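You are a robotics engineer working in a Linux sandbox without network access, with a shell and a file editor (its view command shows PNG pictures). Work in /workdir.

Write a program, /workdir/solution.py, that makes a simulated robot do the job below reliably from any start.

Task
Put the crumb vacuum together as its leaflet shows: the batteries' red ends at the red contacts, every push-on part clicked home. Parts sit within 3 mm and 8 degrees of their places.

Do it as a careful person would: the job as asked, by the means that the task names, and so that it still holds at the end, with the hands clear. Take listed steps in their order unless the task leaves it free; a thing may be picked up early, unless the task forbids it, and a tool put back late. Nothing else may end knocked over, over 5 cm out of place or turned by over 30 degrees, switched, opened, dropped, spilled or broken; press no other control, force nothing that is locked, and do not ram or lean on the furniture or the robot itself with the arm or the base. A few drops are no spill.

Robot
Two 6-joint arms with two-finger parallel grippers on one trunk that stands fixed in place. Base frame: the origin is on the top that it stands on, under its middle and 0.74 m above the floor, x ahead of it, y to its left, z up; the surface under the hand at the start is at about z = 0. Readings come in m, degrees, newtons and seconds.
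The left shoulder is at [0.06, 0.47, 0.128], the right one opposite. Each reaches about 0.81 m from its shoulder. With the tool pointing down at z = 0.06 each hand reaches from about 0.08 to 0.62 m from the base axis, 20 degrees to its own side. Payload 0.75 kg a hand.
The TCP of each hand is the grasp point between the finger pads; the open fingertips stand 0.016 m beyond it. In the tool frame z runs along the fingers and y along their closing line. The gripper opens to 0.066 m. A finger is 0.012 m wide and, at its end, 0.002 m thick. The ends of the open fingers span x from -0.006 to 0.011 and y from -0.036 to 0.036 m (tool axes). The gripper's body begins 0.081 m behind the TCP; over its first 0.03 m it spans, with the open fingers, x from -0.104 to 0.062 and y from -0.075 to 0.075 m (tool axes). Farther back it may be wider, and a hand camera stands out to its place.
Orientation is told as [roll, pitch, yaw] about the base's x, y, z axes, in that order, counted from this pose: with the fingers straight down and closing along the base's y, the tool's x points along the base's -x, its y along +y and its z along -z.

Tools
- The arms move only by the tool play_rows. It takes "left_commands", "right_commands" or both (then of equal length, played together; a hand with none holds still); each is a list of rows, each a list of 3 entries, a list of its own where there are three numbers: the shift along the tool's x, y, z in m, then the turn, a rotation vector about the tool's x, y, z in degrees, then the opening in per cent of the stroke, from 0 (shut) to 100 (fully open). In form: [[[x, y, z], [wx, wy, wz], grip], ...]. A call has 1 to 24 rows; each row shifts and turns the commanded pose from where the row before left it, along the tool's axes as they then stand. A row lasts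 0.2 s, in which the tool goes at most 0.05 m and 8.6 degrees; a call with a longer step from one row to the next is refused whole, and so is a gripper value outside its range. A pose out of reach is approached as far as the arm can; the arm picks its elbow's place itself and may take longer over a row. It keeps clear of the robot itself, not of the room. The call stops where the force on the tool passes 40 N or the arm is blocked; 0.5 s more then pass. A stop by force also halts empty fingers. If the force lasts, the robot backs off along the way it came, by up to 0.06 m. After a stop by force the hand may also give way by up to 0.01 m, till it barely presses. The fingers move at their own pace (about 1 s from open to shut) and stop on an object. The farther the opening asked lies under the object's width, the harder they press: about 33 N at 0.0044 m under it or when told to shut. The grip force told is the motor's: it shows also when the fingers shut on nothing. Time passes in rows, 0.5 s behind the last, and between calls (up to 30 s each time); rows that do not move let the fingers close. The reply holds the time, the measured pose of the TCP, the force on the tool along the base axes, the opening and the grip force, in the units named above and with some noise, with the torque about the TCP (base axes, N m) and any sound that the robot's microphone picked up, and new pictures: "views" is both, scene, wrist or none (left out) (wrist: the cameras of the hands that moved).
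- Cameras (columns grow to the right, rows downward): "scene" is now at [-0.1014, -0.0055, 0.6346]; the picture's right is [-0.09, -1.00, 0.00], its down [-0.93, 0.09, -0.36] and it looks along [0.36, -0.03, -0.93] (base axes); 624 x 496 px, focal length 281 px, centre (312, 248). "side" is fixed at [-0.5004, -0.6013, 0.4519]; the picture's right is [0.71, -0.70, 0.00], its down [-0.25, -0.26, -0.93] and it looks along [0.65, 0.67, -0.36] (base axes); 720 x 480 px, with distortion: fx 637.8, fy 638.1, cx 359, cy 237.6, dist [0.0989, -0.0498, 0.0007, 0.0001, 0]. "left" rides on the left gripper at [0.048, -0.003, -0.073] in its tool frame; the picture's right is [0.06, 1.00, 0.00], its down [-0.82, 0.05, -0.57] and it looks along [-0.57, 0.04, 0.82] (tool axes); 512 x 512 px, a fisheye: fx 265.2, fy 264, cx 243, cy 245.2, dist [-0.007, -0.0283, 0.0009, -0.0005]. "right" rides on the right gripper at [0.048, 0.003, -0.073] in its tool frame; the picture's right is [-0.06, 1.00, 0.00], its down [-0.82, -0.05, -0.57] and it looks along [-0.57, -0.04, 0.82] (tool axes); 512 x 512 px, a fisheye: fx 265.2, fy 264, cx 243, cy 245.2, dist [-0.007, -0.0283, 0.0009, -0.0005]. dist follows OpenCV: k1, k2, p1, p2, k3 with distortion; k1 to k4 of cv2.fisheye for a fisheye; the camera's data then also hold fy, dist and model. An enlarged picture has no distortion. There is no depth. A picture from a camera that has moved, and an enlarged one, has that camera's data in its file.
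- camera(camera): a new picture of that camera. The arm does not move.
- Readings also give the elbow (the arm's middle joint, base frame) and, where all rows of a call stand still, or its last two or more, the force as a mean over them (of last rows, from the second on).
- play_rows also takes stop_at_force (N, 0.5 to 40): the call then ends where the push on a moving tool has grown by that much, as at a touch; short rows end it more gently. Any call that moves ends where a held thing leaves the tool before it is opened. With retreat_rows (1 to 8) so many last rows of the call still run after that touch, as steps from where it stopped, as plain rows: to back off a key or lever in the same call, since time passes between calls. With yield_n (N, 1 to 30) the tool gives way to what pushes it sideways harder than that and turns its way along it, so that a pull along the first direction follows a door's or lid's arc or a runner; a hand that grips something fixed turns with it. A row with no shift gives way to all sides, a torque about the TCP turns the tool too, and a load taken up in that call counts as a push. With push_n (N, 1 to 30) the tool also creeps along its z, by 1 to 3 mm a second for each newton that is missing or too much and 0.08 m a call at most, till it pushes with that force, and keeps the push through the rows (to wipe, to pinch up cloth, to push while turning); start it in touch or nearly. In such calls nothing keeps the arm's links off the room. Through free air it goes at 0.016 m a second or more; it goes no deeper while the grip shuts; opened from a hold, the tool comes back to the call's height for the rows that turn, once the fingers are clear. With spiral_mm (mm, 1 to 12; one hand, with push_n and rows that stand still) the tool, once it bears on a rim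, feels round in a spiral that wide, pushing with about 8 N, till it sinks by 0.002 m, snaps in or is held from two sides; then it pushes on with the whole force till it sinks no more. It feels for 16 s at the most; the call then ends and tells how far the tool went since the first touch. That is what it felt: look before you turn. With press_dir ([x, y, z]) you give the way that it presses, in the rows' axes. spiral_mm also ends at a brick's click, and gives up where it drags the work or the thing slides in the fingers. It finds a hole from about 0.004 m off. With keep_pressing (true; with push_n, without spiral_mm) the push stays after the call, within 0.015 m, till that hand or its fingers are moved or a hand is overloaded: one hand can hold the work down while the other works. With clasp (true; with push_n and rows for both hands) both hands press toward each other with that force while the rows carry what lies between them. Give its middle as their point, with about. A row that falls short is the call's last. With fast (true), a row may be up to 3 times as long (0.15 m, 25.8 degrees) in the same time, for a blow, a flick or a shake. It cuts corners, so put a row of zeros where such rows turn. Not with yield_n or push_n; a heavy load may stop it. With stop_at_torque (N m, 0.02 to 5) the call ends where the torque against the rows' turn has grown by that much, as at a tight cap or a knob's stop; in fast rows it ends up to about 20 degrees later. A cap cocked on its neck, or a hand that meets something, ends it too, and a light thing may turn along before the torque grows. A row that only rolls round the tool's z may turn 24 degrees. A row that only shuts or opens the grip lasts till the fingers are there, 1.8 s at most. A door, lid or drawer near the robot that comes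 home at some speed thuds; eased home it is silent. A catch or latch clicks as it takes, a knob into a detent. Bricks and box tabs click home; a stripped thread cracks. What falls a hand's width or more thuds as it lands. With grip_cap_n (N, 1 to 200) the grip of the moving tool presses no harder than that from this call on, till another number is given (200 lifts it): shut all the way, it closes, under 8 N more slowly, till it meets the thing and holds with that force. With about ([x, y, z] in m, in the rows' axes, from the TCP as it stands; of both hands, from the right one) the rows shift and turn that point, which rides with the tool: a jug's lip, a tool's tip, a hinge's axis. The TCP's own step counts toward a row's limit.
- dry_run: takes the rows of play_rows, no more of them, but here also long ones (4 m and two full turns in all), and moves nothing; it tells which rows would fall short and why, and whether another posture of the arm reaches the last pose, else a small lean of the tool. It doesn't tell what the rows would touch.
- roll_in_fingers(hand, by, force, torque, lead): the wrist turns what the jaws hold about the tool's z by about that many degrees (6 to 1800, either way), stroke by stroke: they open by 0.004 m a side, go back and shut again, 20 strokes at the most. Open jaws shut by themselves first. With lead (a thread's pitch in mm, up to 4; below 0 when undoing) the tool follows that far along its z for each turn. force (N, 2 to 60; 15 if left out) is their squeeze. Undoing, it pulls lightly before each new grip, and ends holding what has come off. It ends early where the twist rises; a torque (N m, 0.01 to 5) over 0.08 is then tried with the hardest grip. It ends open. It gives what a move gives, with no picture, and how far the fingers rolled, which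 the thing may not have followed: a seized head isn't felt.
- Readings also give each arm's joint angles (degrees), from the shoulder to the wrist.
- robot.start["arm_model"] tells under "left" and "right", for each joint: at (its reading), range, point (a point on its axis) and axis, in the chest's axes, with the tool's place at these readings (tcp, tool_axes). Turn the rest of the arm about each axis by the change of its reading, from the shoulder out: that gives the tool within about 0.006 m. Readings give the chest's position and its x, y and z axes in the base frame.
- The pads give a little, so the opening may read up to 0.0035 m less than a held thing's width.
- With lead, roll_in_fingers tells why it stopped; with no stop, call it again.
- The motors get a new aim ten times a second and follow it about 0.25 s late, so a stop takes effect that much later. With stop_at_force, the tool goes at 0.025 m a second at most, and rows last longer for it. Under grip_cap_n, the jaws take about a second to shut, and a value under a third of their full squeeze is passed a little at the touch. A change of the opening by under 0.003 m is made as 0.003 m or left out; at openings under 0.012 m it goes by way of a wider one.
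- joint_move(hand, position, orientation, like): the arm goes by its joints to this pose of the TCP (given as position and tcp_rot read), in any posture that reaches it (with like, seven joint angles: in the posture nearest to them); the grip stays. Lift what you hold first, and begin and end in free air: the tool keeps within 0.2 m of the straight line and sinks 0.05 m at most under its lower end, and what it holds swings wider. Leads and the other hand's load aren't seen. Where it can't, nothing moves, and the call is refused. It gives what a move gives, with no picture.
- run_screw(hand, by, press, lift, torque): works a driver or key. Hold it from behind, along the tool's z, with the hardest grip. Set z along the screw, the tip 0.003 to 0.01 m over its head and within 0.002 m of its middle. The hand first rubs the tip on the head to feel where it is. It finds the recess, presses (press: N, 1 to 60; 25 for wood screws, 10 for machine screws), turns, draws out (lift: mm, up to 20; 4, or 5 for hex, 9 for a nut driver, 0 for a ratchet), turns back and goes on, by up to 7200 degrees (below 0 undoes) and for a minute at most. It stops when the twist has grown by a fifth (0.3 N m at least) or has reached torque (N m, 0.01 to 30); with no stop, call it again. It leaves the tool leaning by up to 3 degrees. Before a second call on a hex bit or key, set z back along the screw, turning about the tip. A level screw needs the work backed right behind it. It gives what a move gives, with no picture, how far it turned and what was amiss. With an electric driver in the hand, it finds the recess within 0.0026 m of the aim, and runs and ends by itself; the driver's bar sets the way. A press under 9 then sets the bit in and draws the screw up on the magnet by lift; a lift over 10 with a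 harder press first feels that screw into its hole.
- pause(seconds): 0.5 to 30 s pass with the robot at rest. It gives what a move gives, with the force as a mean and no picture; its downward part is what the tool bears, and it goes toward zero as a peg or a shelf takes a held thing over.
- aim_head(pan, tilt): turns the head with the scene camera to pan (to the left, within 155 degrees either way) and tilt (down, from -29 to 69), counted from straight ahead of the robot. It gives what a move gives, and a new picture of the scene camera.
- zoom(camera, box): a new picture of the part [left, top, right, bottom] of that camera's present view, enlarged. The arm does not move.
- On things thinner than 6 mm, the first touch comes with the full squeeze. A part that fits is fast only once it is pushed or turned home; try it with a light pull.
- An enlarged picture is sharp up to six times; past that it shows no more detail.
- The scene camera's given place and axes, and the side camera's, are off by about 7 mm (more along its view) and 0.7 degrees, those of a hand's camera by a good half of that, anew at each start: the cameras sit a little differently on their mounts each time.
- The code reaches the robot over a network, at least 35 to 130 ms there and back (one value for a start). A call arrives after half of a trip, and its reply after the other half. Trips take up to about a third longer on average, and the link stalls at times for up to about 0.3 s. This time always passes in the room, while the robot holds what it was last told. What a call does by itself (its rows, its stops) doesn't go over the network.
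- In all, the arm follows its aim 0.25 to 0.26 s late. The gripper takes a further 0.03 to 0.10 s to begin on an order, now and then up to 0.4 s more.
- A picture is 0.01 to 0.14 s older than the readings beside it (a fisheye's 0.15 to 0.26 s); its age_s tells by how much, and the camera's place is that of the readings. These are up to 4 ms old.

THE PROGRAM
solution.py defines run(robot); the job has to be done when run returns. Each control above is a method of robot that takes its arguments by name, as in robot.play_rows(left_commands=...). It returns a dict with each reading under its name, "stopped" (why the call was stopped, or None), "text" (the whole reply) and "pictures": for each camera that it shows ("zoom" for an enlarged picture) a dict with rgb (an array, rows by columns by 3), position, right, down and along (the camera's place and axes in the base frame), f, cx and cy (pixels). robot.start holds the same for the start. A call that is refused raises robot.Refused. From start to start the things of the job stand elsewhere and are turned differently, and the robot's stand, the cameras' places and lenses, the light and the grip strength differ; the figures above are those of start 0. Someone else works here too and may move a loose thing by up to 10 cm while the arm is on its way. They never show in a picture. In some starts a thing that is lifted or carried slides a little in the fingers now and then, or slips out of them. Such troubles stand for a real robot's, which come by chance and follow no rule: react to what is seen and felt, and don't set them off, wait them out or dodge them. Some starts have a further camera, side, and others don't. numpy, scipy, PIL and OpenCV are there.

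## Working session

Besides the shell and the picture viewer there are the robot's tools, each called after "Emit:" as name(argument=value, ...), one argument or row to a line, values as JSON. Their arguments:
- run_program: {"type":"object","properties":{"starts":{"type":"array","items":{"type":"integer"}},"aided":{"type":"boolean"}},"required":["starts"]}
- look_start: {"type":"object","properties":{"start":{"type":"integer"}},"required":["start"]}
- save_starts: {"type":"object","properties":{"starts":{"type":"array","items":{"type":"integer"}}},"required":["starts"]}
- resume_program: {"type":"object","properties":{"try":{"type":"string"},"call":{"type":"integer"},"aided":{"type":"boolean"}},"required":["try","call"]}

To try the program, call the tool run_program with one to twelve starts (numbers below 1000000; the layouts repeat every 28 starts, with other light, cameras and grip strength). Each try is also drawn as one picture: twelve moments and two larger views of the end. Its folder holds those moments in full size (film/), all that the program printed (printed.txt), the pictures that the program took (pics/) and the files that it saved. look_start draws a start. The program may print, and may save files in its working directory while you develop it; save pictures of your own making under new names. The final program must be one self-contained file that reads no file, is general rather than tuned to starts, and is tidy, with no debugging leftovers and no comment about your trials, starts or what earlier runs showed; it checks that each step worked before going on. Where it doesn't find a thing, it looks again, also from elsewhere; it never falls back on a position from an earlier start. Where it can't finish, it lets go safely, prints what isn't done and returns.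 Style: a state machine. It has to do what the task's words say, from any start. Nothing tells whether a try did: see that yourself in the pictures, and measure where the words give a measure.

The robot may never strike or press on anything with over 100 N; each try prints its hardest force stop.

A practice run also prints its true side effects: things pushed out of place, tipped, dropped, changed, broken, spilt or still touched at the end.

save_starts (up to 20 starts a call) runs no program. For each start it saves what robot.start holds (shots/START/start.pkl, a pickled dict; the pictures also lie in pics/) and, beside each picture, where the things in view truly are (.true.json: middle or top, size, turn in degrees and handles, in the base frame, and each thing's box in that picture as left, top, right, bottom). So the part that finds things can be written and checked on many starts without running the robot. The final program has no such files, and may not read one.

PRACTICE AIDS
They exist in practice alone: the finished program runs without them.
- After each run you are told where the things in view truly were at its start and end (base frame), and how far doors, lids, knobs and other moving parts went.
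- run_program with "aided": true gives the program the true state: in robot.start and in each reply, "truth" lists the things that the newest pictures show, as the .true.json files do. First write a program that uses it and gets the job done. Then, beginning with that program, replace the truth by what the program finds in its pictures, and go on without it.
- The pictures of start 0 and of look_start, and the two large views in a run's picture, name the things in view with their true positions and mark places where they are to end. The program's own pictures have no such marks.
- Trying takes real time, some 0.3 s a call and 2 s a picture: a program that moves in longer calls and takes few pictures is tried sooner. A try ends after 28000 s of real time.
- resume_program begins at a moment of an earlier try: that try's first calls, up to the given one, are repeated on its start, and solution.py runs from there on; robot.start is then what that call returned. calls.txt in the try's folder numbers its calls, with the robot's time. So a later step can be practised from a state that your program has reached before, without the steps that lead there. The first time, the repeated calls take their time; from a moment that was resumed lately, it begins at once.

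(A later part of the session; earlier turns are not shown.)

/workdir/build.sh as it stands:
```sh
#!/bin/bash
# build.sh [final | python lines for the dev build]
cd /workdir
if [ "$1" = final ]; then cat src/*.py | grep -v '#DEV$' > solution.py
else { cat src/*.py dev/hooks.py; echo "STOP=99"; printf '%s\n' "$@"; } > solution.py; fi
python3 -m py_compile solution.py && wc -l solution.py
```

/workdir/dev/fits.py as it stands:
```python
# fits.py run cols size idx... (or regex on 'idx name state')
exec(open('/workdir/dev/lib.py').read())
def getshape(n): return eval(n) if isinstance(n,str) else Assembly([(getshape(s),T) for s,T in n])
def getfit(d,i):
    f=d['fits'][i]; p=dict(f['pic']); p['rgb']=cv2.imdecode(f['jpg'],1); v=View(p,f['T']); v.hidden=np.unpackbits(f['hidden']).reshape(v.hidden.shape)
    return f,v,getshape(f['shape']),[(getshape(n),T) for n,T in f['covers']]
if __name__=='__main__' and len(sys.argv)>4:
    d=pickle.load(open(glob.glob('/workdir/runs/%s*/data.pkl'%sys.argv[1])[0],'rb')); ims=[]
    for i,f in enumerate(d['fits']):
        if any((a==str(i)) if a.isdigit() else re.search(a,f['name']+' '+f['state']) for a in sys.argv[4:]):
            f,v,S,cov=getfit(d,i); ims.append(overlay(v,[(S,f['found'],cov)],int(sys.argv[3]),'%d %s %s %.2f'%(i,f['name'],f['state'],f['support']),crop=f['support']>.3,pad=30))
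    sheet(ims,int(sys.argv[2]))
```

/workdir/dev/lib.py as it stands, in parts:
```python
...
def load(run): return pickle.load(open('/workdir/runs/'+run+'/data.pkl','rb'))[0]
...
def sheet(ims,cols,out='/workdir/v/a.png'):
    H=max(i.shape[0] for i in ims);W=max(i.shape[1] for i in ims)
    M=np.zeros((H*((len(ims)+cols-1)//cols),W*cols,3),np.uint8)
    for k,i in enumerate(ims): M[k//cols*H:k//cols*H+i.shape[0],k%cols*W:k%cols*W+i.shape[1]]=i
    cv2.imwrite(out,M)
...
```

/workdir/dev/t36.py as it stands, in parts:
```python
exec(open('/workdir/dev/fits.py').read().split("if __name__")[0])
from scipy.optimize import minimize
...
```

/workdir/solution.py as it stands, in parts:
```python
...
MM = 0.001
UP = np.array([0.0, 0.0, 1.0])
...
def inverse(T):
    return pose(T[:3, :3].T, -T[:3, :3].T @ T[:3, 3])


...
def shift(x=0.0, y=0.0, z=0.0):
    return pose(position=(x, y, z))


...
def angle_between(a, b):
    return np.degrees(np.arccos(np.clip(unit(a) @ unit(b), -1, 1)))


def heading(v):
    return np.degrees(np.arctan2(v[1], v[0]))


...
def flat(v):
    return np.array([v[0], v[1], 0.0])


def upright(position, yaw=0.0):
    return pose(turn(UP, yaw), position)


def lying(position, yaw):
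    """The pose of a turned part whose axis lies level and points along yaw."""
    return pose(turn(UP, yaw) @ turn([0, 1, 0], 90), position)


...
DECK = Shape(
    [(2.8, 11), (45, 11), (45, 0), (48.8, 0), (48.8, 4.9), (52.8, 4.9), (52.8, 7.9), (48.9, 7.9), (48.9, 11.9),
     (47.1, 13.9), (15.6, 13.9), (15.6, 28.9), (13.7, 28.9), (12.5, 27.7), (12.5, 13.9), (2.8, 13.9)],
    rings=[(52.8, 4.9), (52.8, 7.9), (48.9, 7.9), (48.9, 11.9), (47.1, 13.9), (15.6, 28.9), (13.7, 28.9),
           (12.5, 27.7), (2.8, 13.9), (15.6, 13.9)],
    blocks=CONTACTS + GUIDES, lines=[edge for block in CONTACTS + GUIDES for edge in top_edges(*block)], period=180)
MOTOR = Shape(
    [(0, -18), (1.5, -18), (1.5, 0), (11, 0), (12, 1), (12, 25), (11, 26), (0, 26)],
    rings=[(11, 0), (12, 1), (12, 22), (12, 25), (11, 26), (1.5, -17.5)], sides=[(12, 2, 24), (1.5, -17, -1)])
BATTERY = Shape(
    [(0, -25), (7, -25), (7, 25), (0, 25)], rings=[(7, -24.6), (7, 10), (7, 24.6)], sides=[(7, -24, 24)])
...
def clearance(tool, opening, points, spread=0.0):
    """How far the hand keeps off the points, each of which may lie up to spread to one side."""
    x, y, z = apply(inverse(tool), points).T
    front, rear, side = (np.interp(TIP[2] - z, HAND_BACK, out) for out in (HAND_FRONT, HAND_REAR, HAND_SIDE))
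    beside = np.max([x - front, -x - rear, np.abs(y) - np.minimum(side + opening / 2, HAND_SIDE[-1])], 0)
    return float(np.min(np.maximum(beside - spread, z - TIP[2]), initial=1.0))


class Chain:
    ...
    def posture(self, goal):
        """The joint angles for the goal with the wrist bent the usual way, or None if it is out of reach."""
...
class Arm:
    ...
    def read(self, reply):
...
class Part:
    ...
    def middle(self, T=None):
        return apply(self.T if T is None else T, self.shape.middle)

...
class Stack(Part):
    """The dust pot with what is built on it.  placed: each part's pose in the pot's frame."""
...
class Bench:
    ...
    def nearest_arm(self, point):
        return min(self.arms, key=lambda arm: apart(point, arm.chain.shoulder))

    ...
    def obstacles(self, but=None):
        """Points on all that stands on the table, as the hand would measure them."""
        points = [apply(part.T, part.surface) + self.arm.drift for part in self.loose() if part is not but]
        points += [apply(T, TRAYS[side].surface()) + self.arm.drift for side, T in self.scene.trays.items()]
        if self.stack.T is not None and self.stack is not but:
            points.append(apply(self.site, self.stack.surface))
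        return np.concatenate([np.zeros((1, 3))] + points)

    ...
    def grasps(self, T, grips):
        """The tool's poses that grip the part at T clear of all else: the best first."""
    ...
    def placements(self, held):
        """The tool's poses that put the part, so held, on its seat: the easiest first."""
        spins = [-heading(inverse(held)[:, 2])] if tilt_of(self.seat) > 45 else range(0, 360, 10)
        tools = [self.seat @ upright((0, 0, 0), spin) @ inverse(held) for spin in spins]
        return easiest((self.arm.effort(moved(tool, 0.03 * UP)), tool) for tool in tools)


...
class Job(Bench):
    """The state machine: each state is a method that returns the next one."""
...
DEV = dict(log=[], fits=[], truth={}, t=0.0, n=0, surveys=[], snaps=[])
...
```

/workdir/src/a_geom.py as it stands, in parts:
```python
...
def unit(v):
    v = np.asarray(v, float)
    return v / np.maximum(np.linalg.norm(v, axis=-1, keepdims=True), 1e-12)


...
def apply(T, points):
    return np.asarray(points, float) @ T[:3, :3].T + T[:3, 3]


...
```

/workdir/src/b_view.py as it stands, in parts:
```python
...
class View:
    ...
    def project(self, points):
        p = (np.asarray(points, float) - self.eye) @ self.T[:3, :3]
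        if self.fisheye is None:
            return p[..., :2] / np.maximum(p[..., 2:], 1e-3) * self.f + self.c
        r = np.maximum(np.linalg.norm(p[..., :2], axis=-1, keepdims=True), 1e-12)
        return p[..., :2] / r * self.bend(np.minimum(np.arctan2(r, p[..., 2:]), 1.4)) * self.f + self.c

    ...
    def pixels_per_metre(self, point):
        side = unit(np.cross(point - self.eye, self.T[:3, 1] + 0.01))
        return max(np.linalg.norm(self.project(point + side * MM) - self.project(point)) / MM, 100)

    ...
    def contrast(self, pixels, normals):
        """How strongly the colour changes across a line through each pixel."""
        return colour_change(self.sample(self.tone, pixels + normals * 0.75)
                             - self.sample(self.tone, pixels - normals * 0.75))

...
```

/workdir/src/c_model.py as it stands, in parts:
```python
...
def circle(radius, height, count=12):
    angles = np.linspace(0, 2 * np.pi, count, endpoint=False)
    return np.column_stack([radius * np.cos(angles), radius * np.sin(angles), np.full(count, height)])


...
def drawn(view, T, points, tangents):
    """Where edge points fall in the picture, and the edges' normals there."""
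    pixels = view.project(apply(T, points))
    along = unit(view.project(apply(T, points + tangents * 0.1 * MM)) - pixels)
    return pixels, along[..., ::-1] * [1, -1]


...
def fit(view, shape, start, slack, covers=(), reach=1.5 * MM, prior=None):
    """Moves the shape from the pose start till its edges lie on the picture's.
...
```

Emit:
run_program(
  starts=[1],
  aided=true,
)

```text
start 1: the program ran to its end; ended at 15 s after 15 calls; force stops 0; side effects: none; picture: runs/026_start1/film.png
truly, at the start (base frame, m): dust pot middle [0.191, -0.01, 0.021], turned 162.0 degrees; mesh filter middle [0.223, 0.183, 0.01], turned -92.0 degrees; fan wheel middle [0.071, 0.31, 0.013], turned -70.0 degrees; small motor middle [0.077, -0.274, 0.016], turned -128.0 degrees; red-tipped battery middle [0.111, -0.14, 0.011], turned -94.0 degrees; red-tipped battery middle [0.108, -0.19, 0.011], turned -94.0 degrees; inlet valve middle [0.093, 0.185, 0.009], turned -92.0 degrees; fan housing middle [0.246, 0.317, 0.02], turned -106.0 degrees; battery deck middle [0.244, -0.176, 0.019], turned -94.0 degrees; top shell middle [0.236, -0.3, 0.029], turned -94.0 degrees; push button middle [-0.001, -0.24, 0.01], turned 156.0 degrees; crumb vacuum leaflet middle [0.483, 0.022, 0.133], turned -101.0 degrees; green parts tray middle [0.18, -0.234, 0.011], turned -94.0 degrees; green parts tray middle [0.165, 0.248, 0.007], turned -92.0 degrees; yellow cloth middle [0.319, -0.551, 0.019], its own corners [[0.415, -0.625, 0.001], [0.371, -0.531, 0.001], [0.205, -0.461, 0.001], [0.344, -0.548, 0.047]], 27% lying open
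truly, at the end (base frame, m): dust pot middle [0.191, -0.01, 0.021], turned 162.0 degrees; mesh filter middle [0.223, 0.183, 0.01], turned -92.0 degrees; fan wheel middle [0.071, 0.31, 0.013], turned -70.0 degrees; small motor middle [0.077, -0.274, 0.016], turned -128.0 degrees; red-tipped battery middle [0.111, -0.14, 0.011], turned -94.0 degrees; red-tipped battery middle [0.108, -0.19, 0.011], turned -94.0 degrees; inlet valve middle [0.093, 0.185, 0.009], turned -92.0 degrees; fan housing middle [0.246, 0.317, 0.02], turned -106.0 degrees; battery deck middle [0.244, -0.176, 0.019], turned -94.0 degrees; top shell middle [0.236, -0.3, 0.029], turned -94.0 degrees; push button middle [-0.001, -0.24, 0.01], turned 156.0 degrees; yellow cloth middle [0.319, -0.551, 0.019], its own corners [[0.415, -0.625, 0.001], [0.371, -0.531, 0.001], [0.205, -0.461, 0.001], [0.344, -0.548, 0.047]], 27% lying open; green duster middle [0.298, 0.554, 0.013], its own corners [[0.252, 0.494, 0.006], [0.265, 0.502, 0.013], [0.239, 0.519, 0.007], [0.295, 0.487, 0.013]], 29% lying open; green parts tray middle [0.165, 0.248, 0.007], turned -92.0 degrees; green parts tray middle [0.18, -0.234, 0.011], turned -94.0 degrees
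urvey
    if self.scene.find(part, seen, self.scene.views):
       ~~~~~~~~~~~~~~~^^^^^^^^^^^^^^^^^^^^^^^^^^^^^^
  File "solution.py", line 1039, in find
    found = search(view, part.shape, starts, 0.6 * spacing, (10, 10, 1, 3, 0), keep=6, wanted=wanted)
  File "solution.py", line 477, in search
    poses = best_matches(view, shape.turned, starts, radius, covers, keep, wanted) + starts[:wanted(starts[0])]
                                                                                     ~~~~~~^^^^^^^^^^^^^^^^^^^^
TypeError: slice indices must be integers or None or have an __index__ method
```

```bash
cd /workdir && sed -i 's/starts\[:wanted(starts\[0\])\]/[T for T in starts[:1] if wanted(T)]/' src/c_model.py && ./build.sh && python3 -m pyflakes solution.py 2>&1 | head; cat > dev/feas.py <<'E'
# geometric feasibility of all steps over the layouts, from the true places
import sys,json,pickle,glob,time
for _f in sorted(glob.glob('/workdir/src/*.py')): exec(compile('\n'.join(l if not l.endswith('#DEV') else '' for l in open(_f).read().split('\n')),_f,'exec'))
np.set_printoptions(precision=2,suppress=True,linewidth=170)
class R: 
    class Refused(Exception): pass
def setup(n):
    r=R(); r.start=pickle.load(open('/workdir/shots/%d/start.pkl'%n,'rb')); r.start.setdefault('text','')
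    t=json.load(open(glob.glob('/workdir/shots/%d/pics/*scene.true.json'%n)[0])); t=t['things'] if isinstance(t,dict) else t
    for f in glob.glob('/workdir/shots/%d/pics/*.true.json'%n):
        u=json.load(open(f)); u=u['things'] if isinstance(u,dict) else u
        t+=[x for x in u if 'centre' in x and not any(y['name']==x['name'] and y.get('centre')==x['centre'] for y in t)]
    j=Job(r); t=[x for x in t if 'centre' in x]
    for x in t:
        if 'tray' in x['name']: j.scene.trays['left' if x['centre'][1]>0 else 'right']=upright(flat(x['centre']),x['yaw']+90)
    for p in [j.stack]+[s.part for s in j.todo]:
        x=next((x for x in t if p.name.split()[-1] in x['name']),None)
        if x is None: continue
        t.remove(x)
        p.T=(lying(x['centre'],x['yaw']-90 if p.shape is MOTOR else x['yaw']+90) if x['tilt']>45 else upright(x['centre'],x['yaw']+90))@shift(*-p.shape.middle)
    j.site=upright(j.stack.T[:3,3]); return j
if __name__=='__main__':
  for n in map(int,sys.argv[1:]):
    j=setup(n); out=[]; t0=time.time()
    while j.todo:
        s=j.step; p=j.part
        if p.T is not None:
            j.arm=j.nearest_arm(p.middle()); g=j.grasps(p.T,s.grips)
            ok=next((t for t in g if j.placements(inverse(t)@p.T)),None)
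            if ok is None: out.append('%s:NONE(g%d,spare%d)'%(p.name[:3],len(g),len(j.grasps(p.T,s.spare))))
            else:
                room=clearance(ok,s.width+10*MM,j.obstacles(p))/MM; pl=j.placements(inverse(ok)@p.T)[0]; q=j.arm.chain.posture(ok); q2=j.arm.chain.posture(pl)
                if p.shape is DECK: j.site=upright(j.site[:3,3],heading((pl@inverse(ok)@p.T)[:,0]))
                if room<4 or p.shape in(MOTOR,BATTERY) or abs(q[5])>60: out.append('%s:r%.0f l%.0f q5 %.0f/%.0f'%(p.name[:3],min(room,9),angle_between(ok[:3,2],-UP),q[5],q2[5])+(' q4 %.0f/%.0f'%(q[4],q2[4]) if p.shape is MOTOR else ''))
        T=j.stack.T; j.stack=Stack({**j.stack.placed,p:j.stack.placed[s.base]@s.seat}); j.stack.T=T; j.todo.pop(0)
    print(n,' | '.join(out),'%.0fs'%(time.time()-t0))
E
python3 dev/feas.py $(seq 0 27)
```

```text
1740 solution.py
python3.13: No module named pyflakes
0 inl:r2 l0 q5 89/5 | mot:r-0 l26 q5 113/-132 q4 19/49 | fir:r6 l0 q5 75/-88 | sec:r7 l0 q5 73/87 6s
1 bat:r9 l0 q5 61/4 | mot:r4 l26 q5 -45/-137 q4 70/47 | fir:r5 l0 q5 82/-84 | sec:r6 l0 q5 80/92 4s
2 bat:r9 l0 q5 60/-4 | mot:r9 l30 q5 93/121 q4 32/45 | fir:r7 l0 q5 80/-91 | sec:r7 l0 q5 79/83 4s
3 mot:NONE(g0,spare0) | fir:r6 l0 q5 79/-86 | sec:r7 l0 q5 76/89 4s
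4 mes:r9 l0 q5 68/-1 | mot:r-0 l26 q5 -43/131 q4 68/48 | fir:r7 l0 q5 78/-88 | sec:r7 l0 q5 76/87 5s
5 mes:r9 l0 q5 63/-5 | mot:r5 l22 q5 13/-134 q4 68/50 | fir:r6 l0 q5 72/-92 | sec:r6 l0 q5 69/82 4s
6 mes:r9 l0 q5 67/-3 | bat:r9 l0 q5 60/-3 | mot:r9 l30 q5 -52/116 q4 53/45 | fir:r7 l0 q5 81/-90 | sec:r7 l0 q5 79/85 5s
7 mot:r4 l22 q5 2/-134 q4 68/48 | fir:r8 l0 q5 77/-91 | sec:r8 l0 q5 74/84 5s
8 bat:r9 l0 q5 60/-2 | mot:r-1 l22 q5 107/-135 q4 30/47 | fir:r7 l0 q5 81/-90 | sec:r7 l0 q5 79/85 4s
9 mes:r9 l0 q5 61/-3 | mot:NONE(g0,spare4) | fir:r7 l0 q5 79/-91 | sec:r7 l0 q5 77/83 4s
10 mes:r2 l0 q5 58/4 | bat:r9 l0 q5 60/5 | mot:r9 l30 q5 47/-119 q4 51/43 | fir:r7 l0 q5 80/-83 | sec:r7 l0 q5 79/92 | pus:r3 l0 q5 -0/-0 4s
11 inl:r9 l0 q5 -79/-4 | mes:r9 l0 q5 62/-4 | bat:r9 l0 q5 60/-2 | mot:r9 l26 q5 -24/130 q4 49/46 | fir:r7 l0 q5 80/-90 | sec:r7 l0 q5 79/85 5s
12 mot:r9 l30 q5 46/116 q4 52/46 | fir:r7 l0 q5 77/-89 | sec:r7 l0 q5 75/86 4s
13 mes:r9 l0 q5 69/4 | bat:r-0 l0 q5 -56/-5 | mot:r9 l0 q5 -1/-5 q4 57/82 | fir:r9 l0 q5 73/-92 | sec:r9 l0 q5 70/82 4s
14 mot:r9 l30 q5 6/-117 q4 70/47 | fir:r9 l0 q5 75/-87 | sec:r9 l0 q5 72/88 5s
15 mes:r9 l0 q5 60/-2 | bat:r9 l0 q5 60/-2 | mot:r3 l33 q5 51/-121 q4 34/46 | fir:r7 l0 q5 81/-90 | sec:r7 l0 q5 79/85 4s
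16 mot:NONE(g0,spare1) | fir:r8 l0 q5 79/-84 | sec:r7 l0 q5 77/92 4s
17 bat:r9 l0 q5 60/-3 | mot:r9 l30 q5 -62/120 q4 44/45 | fir:r7 l0 q5 81/-91 | sec:r7 l0 q5 79/84 4s
18 mes:r9 l0 q5 61/-4 | mot:r9 l30 q5 -3/114 q4 72/45 | fir:r7 l0 q5 79/-90 | sec:r7 l0 q5 77/85 5s
19 mot:NONE(g0,spare4) | fir:r7 l0 q5 79/-89 | sec:r7 l0 q5 76/86 4s
20 mes:r9 l0 q5 67/4 | mot:r9 l30 q5 39/-119 q4 58/43 | fir:r5 l0 q5 77/-84 | sec:r6 l0 q5 75/92 | pus:r8 l0 q5 69/4 4s
21 mot:r9 l30 q5 105/-116 q4 20/46 | fir:r7 l0 q5 73/-86 | sec:r6 l0 q5 70/89 4s
22 mes:r5 l0 q5 62/-1 | bat:r3 l0 q5 56/2 | mot:r9 l22 q5 11/131 q4 65/44 | fir:r9 l0 q5 76/-86 | sec:r9 l0 q5 74/89 5s
23 mes:r9 l0 q5 72/-1 | bat:r9 l0 q5 60/-1 | mot:r8 l30 q5 90/120 q4 22/47 | fir:r7 l0 q5 81/-88 | sec:r7 l0 q5 79/86 4s
24 mes:r9 l0 q5 64/1 | mot:r-0 l26 q5 -65/-133 q4 46/47 | fir:r7 l0 q5 73/-86 | sec:r6 l0 q5 70/89 4s
25 bat:r9 l0 q5 60/-2 | mot:r9 l30 q5 -69/120 q4 40/46 | fir:r7 l0 q5 81/-89 | sec:r7 l0 q5 79/86 5s
26 mot:NONE(g0,spare0) | fir:r7 l0 q5 76/-90 | sec:r6 l0 q5 73/86 | pus:r3 l0 q5 5/-2 4s
27 bat:r9 l0 q5 62/1 | mot:r9 l30 q5 2/-117 q4 85/46 | fir:r6 l0 q5 83/-86 | sec:r6 l0 q5 81/89 4s
```

Emit:
run_program(
  starts=[1],
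  aided=true,
)

```text
start 1: the program ran to its end; ended at 579 s after 544 calls; force stops 0; side effects: none; picture: runs/027_start1/film.png
truly, at the start (base frame, m): dust pot middle [0.191, -0.01, 0.021], turned 162.0 degrees; mesh filter middle [0.223, 0.183, 0.01], turned -92.0 degrees; fan wheel middle [0.071, 0.31, 0.013], turned -70.0 degrees; small motor middle [0.077, -0.274, 0.016], turned -128.0 degrees; red-tipped battery middle [0.111, -0.14, 0.011], turned -94.0 degrees; red-tipped battery middle [0.108, -0.19, 0.011], turned -94.0 degrees; inlet valve middle [0.093, 0.185, 0.009], turned -92.0 degrees; fan housing middle [0.246, 0.317, 0.02], turned -106.0 degrees; battery deck middle [0.244, -0.176, 0.019], turned -94.0 degrees; top shell middle [0.236, -0.3, 0.029], turned -94.0 degrees; push button middle [-0.001, -0.24, 0.01], turned 156.0 degrees; crumb vacuum leaflet middle [0.483, 0.022, 0.133], turned -101.0 degrees; green parts tray middle [0.18, -0.234, 0.011], turned -94.0 degrees; green parts tray middle [0.165, 0.248, 0.007], turned -92.0 degrees; yellow cloth middle [0.319, -0.551, 0.019], its own corners [[0.415, -0.625, 0.001], [0.371, -0.531, 0.001], [0.205, -0.461, 0.001], [0.344, -0.548, 0.047]], 27% lying open
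truly, at the end (base frame, m): dust pot middle [0.188, -0.012, 0.021], turned 161.0 degrees; mesh filter middle [0.188, -0.012, 0.035], turned -77.0 degrees; fan wheel middle [0.189, -0.011, 0.055], turned -55.0 degrees; small motor middle [0.189, -0.011, 0.08], turned -172.0 degrees; red-tipped battery middle [0.111, -0.14, 0.011], turned -94.0 degrees; red-tipped battery middle [0.108, -0.19, 0.011], turned -94.0 degrees; inlet valve middle [0.188, -0.012, 0.017], turned -79.0 degrees; fan housing middle [0.188, -0.012, 0.05], turned -132.0 degrees; battery deck middle [0.188, -0.012, 0.076], turned -102.0 degrees; top shell middle [0.236, -0.3, 0.029], turned -94.0 degrees; push button middle [-0.001, -0.24, 0.01], turned 156.0 degrees; green duster middle [0.298, 0.554, 0.013], its own corners [[0.252, 0.494, 0.006], [0.265, 0.502, 0.013], [0.239, 0.519, 0.007], [0.295, 0.487, 0.013]], 29% lying open; yellow cloth middle [0.319, -0.551, 0.019], its own corners [[0.415, -0.625, 0.001], [0.371, -0.531, 0.001], [0.205, -0.461, 0.001], [0.344, -0.548, 0.047]], 27% lying open; green parts tray middle [0.165, 0.248, 0.007], turned -92.0 degrees; green parts tray middle [0.18, -0.234, 0.011], turned -94.0 degrees
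Setback in "check": the motor does not go home
Setback in "check": the motor does not go home
Setback in "check": the motor does not go home
Setback in "check": the motor does not go home
Setback in "check": the motor does not go home
Setback in "check": the motor does not go home
Setback in "check": the motor does not go home
Setback in "check": the motor does not go home
Setback in "check": the motor does not go home
Not done: motor, first battery, second battery, top shell, push button
```

```bash
cd /workdir && grep -vE "find|head|tray" runs/027*/log.txt | sed -n '/locate motor/,$p' | cut -c1-400 | head -50; grep -E "sits|left|red |SETB" runs/027*/log.txt | head -12
```

```text
== [48] locate motor t=372 call=346 cpu=71
  fit#47 motor sup 0.50 n 251 at [  82.1 -277.8   18.8] d [ 2.4 -2.1  2.7] tilt 88.8 true [  77. -274.   16.] 90
== [49] pick motor t=379 call=350 cpu=72
  fit#48 motor sup 0.54 n 357 at [  80.5 -278.2   21.1] d [-1.6 -0.4  2.3] tilt 89.5 true [  77. -274.   16.] 90
    glide 22.3(0.9,1.4|-1) 17.3(-0.2,0.1|-1) 12.4(0.3,0.6|-1) 8.7(0.2,0.2|-1) 5.8(0.3,0.5|-1) 4.1(0.2,-0.2|-1) 3.0(-0.0,-0.5|-1) 1.6(0.0,0.2|-1) 0.0(0.4,0.8|-2)
  at grip [-0.37  0.81  0.02] [0.  0.2 3.1]
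  width 22.6
  fit#49 motor sup 0.65 n 237 at [  79.9 -277.3   37.1] d [-0.3 -0.6 -4.5] tilt 90.5 true [  76. -274.   37.] 90
== [50] carry motor t=394 call=366 cpu=73
  fit#50 motor sup 0.60 n 258 at [193.3 -15.6 115.3] d [-0.5  0.4 -0.6] tilt 0.7 true [189. -12. 117.] 1
  fit#51 dust pot sup 0.69 n 613 at [193.  -15.3  42.9] d [-0.8 -1.2 -2.1] tilt 0.7 true [189. -12.  21.] 0
== [51] insert motor t=405 call=372 cpu=75
    glide 15.3(0.2,-0.3|-2) 10.7(1.1,0.6|-2) 8.2(0.6,0.8|-1) 5.3(0.2,0.4|-1) 3.8(0.3,-0.1|-1) 2.3(0.1,-0.2|-2) 1.3(0.4,0.3|-1) 1.0(0.4,0.2|-1) -0.7(0.0,-0.3|-1)
    push F0:13.0(0.3,-0.1|3N) F0:11.5(0.5,-0.5|4N) F0:10.1(0.9,-0.3|3N) F0:10.0(0.8,0.2|5N) F3:-0.5(-3.5,-1.9|2N)
  left -0.529 False
== [52] check motor t=422 call=390 cpu=76
  fit#52 dust pot sup 0.70 n 803 at [192.9 -13.9  44.7] d [-0.3  0.8  1.9] tilt 0.3 true [188. -12.  21.] 0
  fit#53 motor sup 0.56 n 295 at [193.3 -13.7  80.9] d [2.2 4.  2.1] tilt 0.6 true [189. -11.  80.] 0
  sits [0.38 0.47 2.09] 0.267
== [53] press motor t=430 call=396 cpu=78
    glide 15.2(-0.6,1.6|1) 9.7(-0.8,0.8|-0) 6.8(-0.6,0.2|-0) 5.2(-0.4,0.9|0) 2.9(-0.3,0.0|-1) 2.5(-0.3,0.3|0) 1.2(0.1,1.0|0) -1.4(-0.1,0.1|-1)
    push F0:2.5(0.2,-0.3|10N) F0:2.5(0.2,-0.2|10N) F3:2.5(0.2,-0.2|7N) F6:2.5(0.2,-0.2|13N) F9:2.4(0.3,-0.2|13N) F14:2.4(0.3,-0.2|17N) F19:2.4(0.3,-0.2|20N) F24:2.4(0.3,-0.2|20N) F29:2.3(0.3,-0.1|26N) F34:2.3(0.3,-0.1|33N)
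  left 2.322 False
== [54] check motor t=452 call=420 cpu=78
  fit#54 dust pot sup 0.71 n 790 at [193.1 -13.8  44.9] d [0.3 0.3 0.2] tilt 0.1 true [188. -12.  21.] 0
  fit#55 motor sup 0.69 n 299 at [193.5 -13.5  80.6] d [0.2 0.2 1.6] tilt 0.3 true [189. -11.  80.] 0
  sits [0.26 0.43 1.63] 0.137
== [55] press motor t=455 call=425 cpu=79
    glide 9.3(-0.3,1.9|-1) 6.7(-0.4,2.2|-1) 3.0(-0.4,0.4|-2) 0.8(-0.3,0.0|-3) -0.6(-0.2,-0.5|-3)
    push F0:3.5(0.3,0.4|4N) F3:2.7(0.6,0.4|8N) F3:2.7(0.6,0.3|10N) F6:2.7(0.6,0.3|8N) F9:2.6(0.6,0.3|12N) F14:2.6(0.6,0.4|14N) F19:2.5(0.6,0.4|15N) F24:2.5(0.7,0.5|24N) F29:2.4(0.7,0.5|26N) F34:2.4(0.7,0.5|29N)
  left 2.448 False
== [56] check motor t=474 call=446 cpu=80
  fit#56 dust pot sup 0.72 n 782 at [193.1 -13.9  45. ] d [-0.1 -0.   0. ] tilt 0.2 true [188. -12.  21.] 0
  fit#57 motor sup 0.72 n 297 at [193.4 -13.8  80.6] d [-0.1 -0.4  1.6] tilt 0.3 true [189. -11.  80.] 0
  sits [0.22 0.22 1.61] 0.184
== [57] press motor t=477 call=451 cpu=81
    glide 12.1(-0.2,2.6|-0) 5.8(0.0,1.4|-3) 2.9(-0.3,0.7|-4) 2.4(-0.2,0.8|-3) -0.4(-0.3,-0.5|-5)
    push F0:2.8(-0.1,-0.5|2N) F0:2.4(0.0,-0.1|6N) F3:2.4(0.0,-0.0|10N) F6:2.3(0.1,-0.2|12N) F9:2.3(0.1,-0.2|10N) F14:2.3(0.1,-0.2|15N) F19:2.3(0.1,-0.1|15N) F24:2.2(0.1,-0.1|20N) F29:2.3(0.1,-0.1|24N) F34:2.2(0.2,-0.1|31N)
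  left 2.182 False
== [58] check motor t=496 call=472 cpu=81
  fit#58 dust pot sup 0.71 n 764 at [192.9 -13.9  44.8] d [-0.2  0.2 -0.2] tilt 0.2 true [188. -12.  21.] 0
  fit#59 motor sup 0.70 n 296 at [193.3 -13.9  80.4] d [-0.  -0.1  1.6] tilt 0.3 true [189. -11.  80.] 0
  sits [0.33 0.1  1.56] 0.176
!! SETBACK check the motor does not go home @ check:1541
== [59] recover motor t=499 call=477 cpu=83
== [60] check motor t=504 call=480 cpu=83
  fit#60 dust pot sup 0.62 n 780 at [193.5 -14.   44.8] d [ 0.5 -0.   0.1] tilt 0.4 true [188. -12.  21.] 0
  fit#61 motor sup 0.58 n 285 at [194.2 -14.6  81. ] d [ 0.9 -0.8  2.1] tilt 0.6 true [189. -11.  80.] 0
  sits [ 0.64 -0.44  2.14] 0.372
!! SETBACK check the motor does not go home @ check:1541
tray left 0.58 [ 0.17  0.24 -0.  ] -2.717
  left 0.456 True
  sits [ 0.09 -0.11  0.08] 0.22
  left -0.315 False
  sits [-0.14 -0.97  0.28] 0.219
  left -0.961 True
  sits [-0.3  -1.06 -0.46] 0.095
  left 5.639 False
  left 0.438 False
  sits [-0.34  0.72  0.14] 0.207
tray left 0.765 [0.17 0.25 0.  ] -2.746
  left 0.004 True
```

```bash
cd /workdir && python3 - <<'E'
import pickle,glob
d=pickle.load(open(glob.glob('runs/027*/data.pkl')[0],'rb'))
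for t in d['truth']: print({k:v for k,v in t.items() if k not in('box','corners','own_corners')})
for i in (53,55,59): print(d['fits'][i]['truth'])
E
grep -c snap runs/027*/calls.txt; tail -5 runs/027*/calls.txt | cut -c1-300; python3 dev/fits.py 027 3 520 49 50 59; ls v | head -50
```

```text
{'name': 'dust pot', 'centre': [0.188, -0.012, 0.021], 'size': [0.104, 0.104, 0.042], 'yaw': 161.0, 'tilt': 0, 'foot_top_z': [0.0, 0.042]}
{'name': 'mesh filter', 'centre': [0.188, -0.012, 0.035], 'size': [0.089, 0.089, 0.012], 'yaw': -77.0, 'tilt': 0, 'foot_top_z': [0.029, 0.042]}
{'name': 'fan wheel', 'centre': [0.189, -0.011, 0.055], 'size': [0.056, 0.056, 0.017], 'yaw': -55.0, 'tilt': 0, 'foot_top_z': [0.046, 0.063]}
{'name': 'small motor', 'centre': [0.189, -0.011, 0.08], 'size': [0.024, 0.024, 0.044], 'yaw': -172.0, 'tilt': 0, 'foot_top_z': [0.058, 0.102]}
{'name': 'red-tipped battery', 'centre': [0.111, -0.14, 0.011], 'size': [0.014, 0.014, 0.05], 'yaw': -94.0, 'tilt': 90, 'foot_top_z': [0.003, 0.019]}
{'name': 'red-tipped battery', 'centre': [0.108, -0.19, 0.011], 'size': [0.014, 0.014, 0.05], 'yaw': -94.0, 'tilt': 90, 'foot_top_z': [0.003, 0.019]}
{'name': 'inlet valve', 'centre': [0.188, -0.012, 0.017], 'size': [0.03, 0.03, 0.01], 'yaw': -79.0, 'tilt': 0, 'foot_top_z': [0.012, 0.022]}
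{'name': 'fan housing', 'centre': [0.188, -0.012, 0.05], 'size': [0.106, 0.106, 0.032], 'yaw': -132.0, 'tilt': 0, 'foot_top_z': [0.034, 0.066]}
{'name': 'battery deck', 'centre': [0.188, -0.012, 0.076], 'size': [0.106, 0.106, 0.029], 'yaw': -102.0, 'tilt': 0, 'foot_top_z': [0.061, 0.09]}
{'name': 'top shell', 'centre': [0.236, -0.3, 0.029], 'size': [0.106, 0.106, 0.05], 'yaw': -94.0, 'tilt': 0, 'foot_top_z': [0.004, 0.054]}
{'name': 'push button', 'centre': [-0.001, -0.24, 0.01], 'size': [0.023, 0.023, 0.02], 'yaw': 156.0, 'tilt': 0, 'foot_top_z': [0.0, 0.02]}
{'name': 'green duster', 'centre': [0.298, 0.554, 0.013], 'top_z': 0.032, 'lies_open': 0.29}
{'name': 'yellow cloth', 'centre': [0.319, -0.551, 0.019], 'top_z': 0.071, 'lies_open': 0.27}
{'name': 'green parts tray', 'centre': [0.165, 0.248, 0.007], 'size': [0.26, 0.27, 0.014], 'yaw': -92.0, 'tilt': 0, 'foot_top_z': [0.0, 0.014]}
{'name': 'green parts tray', 'centre': [0.18, -0.234, 0.011], 'size': [0.26, 0.27, 0.022], 'yaw': -94.0, 'tilt': 0, 'foot_top_z': [0.0, 0.022]}
{'name': 'small motor', 'centre': [0.189, -0.011, 0.08], 'size': [0.024, 0.024, 0.044], 'yaw': -173.0, 'tilt': 0, 'foot_top_z': [0.058, 0.102]}
{'name': 'small motor', 'centre': [0.189, -0.011, 0.08], 'size': [0.024, 0.024, 0.044], 'yaw': -173.0, 'tilt': 0, 'foot_top_z': [0.058, 0.102]}
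{'name': 'small motor', 'centre': [0.189, -0.011, 0.08], 'size': [0.024, 0.024, 0.044], 'yaw': -172.0, 'tilt': 0, 'foot_top_z': [0.058, 0.102]}
0
540 572.3 s zoom
541 573.1 s zoom
542 573.6 s dry_run
543 574.3 s play_rows
544 579.0 s play_rows
a.png
b.png
m0.png
m1.png
m2.png
m3.png
resume.txt
```

View /workdir/v/a.png

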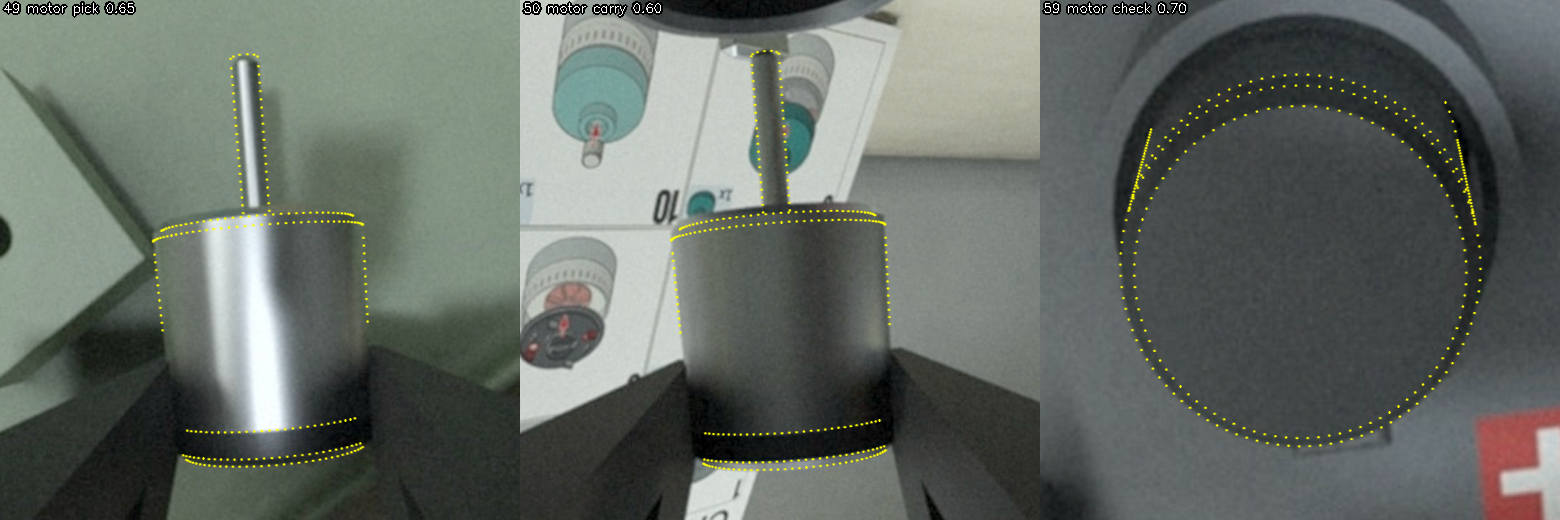

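```bash
cd /workdir && grep -E "fit#" runs/027*/log.txt | grep -E "fan wheel|deck" | cut -c1-60; cat > dev/crop.py <<'E'
# crop.py run size halfmm z(mm) idx... : raw crops round a point on the fitted axis
exec(open('/workdir/dev/fits.py').read().split("if __name__")[0])
d=pickle.load(open(glob.glob('/workdir/runs/%s*/data.pkl'%sys.argv[1])[0],'rb')); ims=[]; size=int(sys.argv[2])
for a in sys.argv[3:]:
    i,half,z=map(float,a.split(',')); f,v,S,cov=getfit(d,int(i)); P=apply(f['found'],(0,0,z*MM)); c=v.project(P); h=half*MM*v.pixels_per_metre(P); s=size/(2*h)
    im=cv2.warpAffine(v.rgb[...,::-1].copy(),np.array([[s,0,size/2-s*c[0]],[0,s,size/2-s*c[1]]]),(size,size),flags=cv2.INTER_CUBIC)
    im=cv2.GaussianBlur(im,(0,0),1.2); im=(255*(im/max(np.percentile(im,99.5),1)).clip(0,1)**0.6).astype(np.uint8); cv2.putText(im,'%d %s %s'%(i,f['name'],f['state']),(3,14),0,0.5,(0,255,255),1); ims.append(im)
sheet(ims,min(len(ims),4))
E
```

```text
  fit#26 fan wheel sup 0.86 n 408 at [ 73.2 310.9  12.9] d [
  fit#27 fan wheel sup 0.72 n 690 at [ 73.5 310.8  12.7] d [
  fit#28 fan wheel sup 0.67 n 449 at [ 75.3 313.   32.7] d [
  fit#29 fan wheel sup 0.71 n 434 at [195.9  -8.6  80.1] d [
  fit#31 fan wheel sup 0.49 n 453 at [194.7  -6.9  79.2] d [
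  fit#34 fan wheel sup 0.82 n 637 at [193.2 -10.4  54. ] d [
  fit#40 battery deck sup 0.59 n 608 at [ 247.4 -178.9   18.
  fit#41 battery deck sup 0.60 n 648 at [ 247.2 -179.3   18.
  fit#42 battery deck sup 0.66 n 573 at [ 247.1 -179.6   38.
  fit#43 battery deck sup 0.70 n 572 at [196.4   2.6 101.4] 
  fit#45 battery deck sup 0.72 n 845 at [193.7 -14.   75.4] 
```

```bash
cd /workdir && python3 dev/crop.py 027 390 26,14,15 28,14,15 29,14,15 34,14,15 40,22,20 41,22,20 45,22,20 20,22,16
```

```text
(no output)
```

View /workdir/v/a.png

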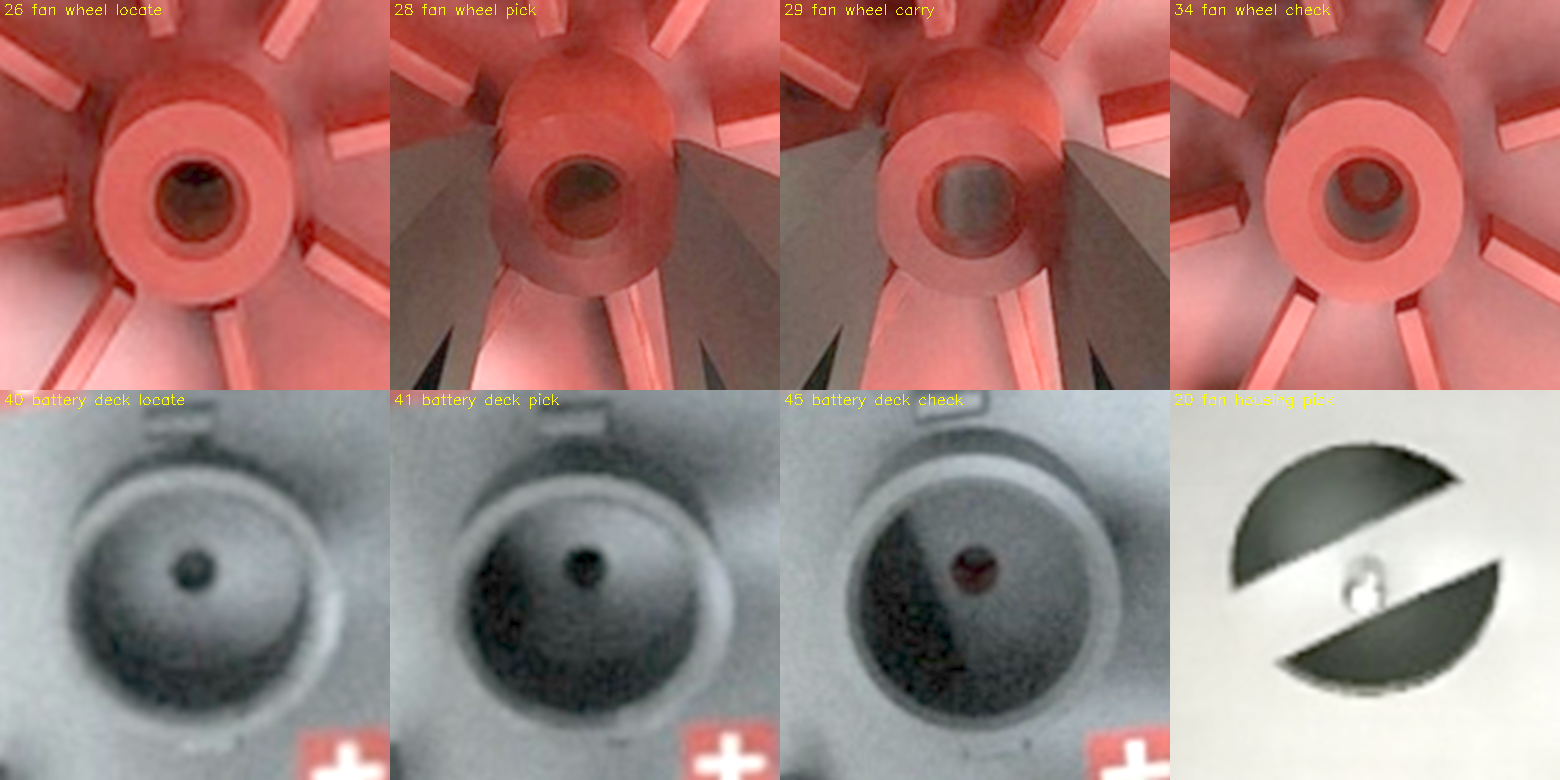

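```bash
cd /workdir && cat > dev/t40.py <<'E'
exec(open('/workdir/dev/fits.py').read().split("if __name__")[0])
def ringscore(v,T,r,z,cov,S):
    P=circle(r*MM,z*MM,60); t=unit(np.cross(UP,P)); px,n=drawn(v,T,P,t); return v.contrast(px,n*1.0)
for run,idx in (('027',(40,41,42,43,45)),('024',(38,39,40,41,43))):
    d=pickle.load(open(glob.glob('/workdir/runs/%s*/data.pkl'%run)[0],'rb'))
    for i in idx:
        f,v,S,cov=getfit(d,i); T=fit(v,DECK,f['found'],(3,3,3,3,3)).T
        best=max(((ringscore(v,T,r,z,cov,S).mean(),r,z) for r in np.arange(2,3.6,0.1) for z in np.arange(11,18,0.2)))
        print(run,i,'hole',np.round(best,2),'view angle %.0f'%angle_between(v.eye-T[:3,3],UP))
for run,idx in (('027',(34,)),('024',(31,32))):
    d=pickle.load(open(glob.glob('/workdir/runs/%s*/data.pkl'%run)[0],'rb'))
    for i in idx:
        f,v,S,cov=getfit(d,i); T=f['found']
        L=sorted(((ringscore(v,T,r,z,cov,S).mean(),r,z) for r in np.arange(1,2.7,0.1) for z in np.arange(4,14.5,0.25)),reverse=True)
        print(run,i,'pin',np.round(L[:4],2).tolist(),'view angle %.0f'%angle_between(v.eye-T[:3,3],UP))
E
python3 dev/t40.py; python3 dev/crop.py 027 390 19,12,18 20,12,18 24,12,18 21,12,18
```

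```text
027 40 hole [ 0.41  2.4  14.4 ] view angle 15
027 41 hole [ 0.39  2.4  14.4 ] view angle 19
027 42 hole [ 0.29  2.6  14.2 ] view angle 23
027 43 hole [ 0.19  2.6  14.2 ] view angle 23
027 45 hole [ 0.29  2.7  14.4 ] view angle 15
024 38 hole [ 0.35  2.4  14.8 ] view angle 19
024 39 hole [ 0.36  2.8  14.2 ] view angle 20
024 40 hole [ 0.28  2.6  14.  ] view angle 23
024 41 hole [ 0.27  2.6  14.2 ] view angle 23
024 43 hole [ 0.35  2.8  14.2 ] view angle 17
027 34 pin [[0.21, 2.0, 12.0], [0.21, 2.0, 12.25], [0.21, 2.1, 12.25], [0.21, 2.1, 12.5]] view angle 13
024 31 pin [[0.2, 1.7, 11.75], [0.2, 1.7, 11.5], [0.19, 1.6, 11.75], [0.19, 1.7, 12.0]] view angle 15
024 32 pin [[0.24, 1.7, 12.0], [0.24, 1.7, 12.25], [0.24, 1.8, 12.25], [0.23, 1.8, 12.5]] view angle 16
```

View /workdir/v/a.png

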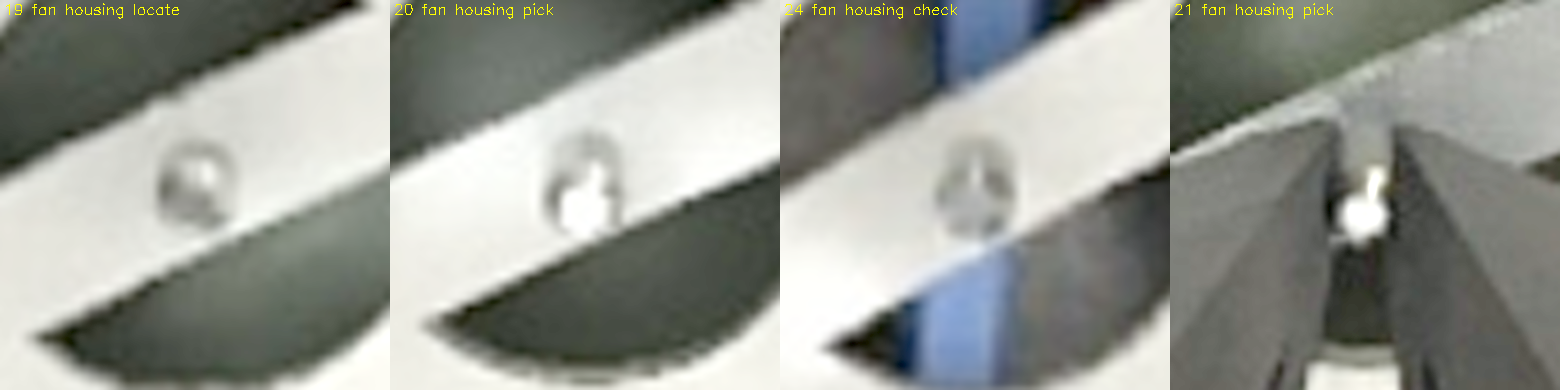

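```bash
cd /workdir && ./build.sh "
_leaflet = leaflet
def leaflet():
    s = _leaflet(); pot, deck, motor = s[0], s[5], s[6]
    deck.base, deck.seat, deck.snaps, deck.force = pot.part, shift(z=42*MM), False, 3
    return [pot, deck, motor, s[7], s[8], s[9], s[10]]
MOST_SETBACKS = 1
"
```

```text
1747 solution.py
```

Emit:
run_program(
  starts=[1],
  aided=true,
)

```text
start 1: the program ran to its end; ended at 247 s after 233 calls; force stops 0; side effects: none; picture: runs/028_start1/film.png
truly, at the start (base frame, m): dust pot middle [0.191, -0.01, 0.021], turned 162.0 degrees; mesh filter middle [0.223, 0.183, 0.01], turned -92.0 degrees; fan wheel middle [0.071, 0.31, 0.013], turned -70.0 degrees; small motor middle [0.077, -0.274, 0.016], turned -128.0 degrees; red-tipped battery middle [0.111, -0.14, 0.011], turned -94.0 degrees; red-tipped battery middle [0.108, -0.19, 0.011], turned -94.0 degrees; inlet valve middle [0.093, 0.185, 0.009], turned -92.0 degrees; fan housing middle [0.246, 0.317, 0.02], turned -106.0 degrees; battery deck middle [0.244, -0.176, 0.019], turned -94.0 degrees; top shell middle [0.236, -0.3, 0.029], turned -94.0 degrees; push button middle [-0.001, -0.24, 0.01], turned 156.0 degrees; crumb vacuum leaflet middle [0.483, 0.022, 0.133], turned -101.0 degrees; green parts tray middle [0.18, -0.234, 0.011], turned -94.0 degrees; green parts tray middle [0.165, 0.248, 0.007], turned -92.0 degrees; yellow cloth middle [0.319, -0.551, 0.019], its own corners [[0.415, -0.625, 0.001], [0.371, -0.531, 0.001], [0.205, -0.461, 0.001], [0.344, -0.548, 0.047]], 27% lying open
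truly, at the end (base frame, m): dust pot middle [0.192, -0.01, 0.021], turned 162.0 degrees; mesh filter middle [0.223, 0.183, 0.01], turned -92.0 degrees; fan wheel middle [0.071, 0.31, 0.013], turned -70.0 degrees; small motor middle [0.19, -0.009, 0.061], turned -101.0 degrees; red-tipped battery middle [0.111, -0.14, 0.011], turned -94.0 degrees; red-tipped battery middle [0.108, -0.19, 0.011], turned -94.0 degrees; inlet valve middle [0.093, 0.185, 0.009], turned -92.0 degrees; fan housing middle [0.246, 0.317, 0.02], turned -106.0 degrees; battery deck middle [0.19, -0.009, 0.057], turned -106.0 degrees; top shell middle [0.236, -0.3, 0.029], turned -94.0 degrees; push button middle [-0.001, -0.24, 0.01], turned 156.0 degrees; yellow cloth middle [0.319, -0.551, 0.019], its own corners [[0.415, -0.625, 0.001], [0.371, -0.531, 0.001], [0.205, -0.461, 0.001], [0.344, -0.548, 0.047]], 27% lying open; green duster middle [0.298, 0.554, 0.013], its own corners [[0.252, 0.494, 0.006], [0.265, 0.502, 0.013], [0.239, 0.519, 0.007], [0.295, 0.487, 0.013]], 29% lying open; green parts tray middle [0.165, 0.248, 0.007], turned -92.0 degrees; green parts tray middle [0.18, -0.234, 0.011], turned -94.0 degrees
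Setback in "check": the motor does not go home
Setback in "check": the motor does not go home
Not done: motor, first battery, second battery, top shell, push button
```

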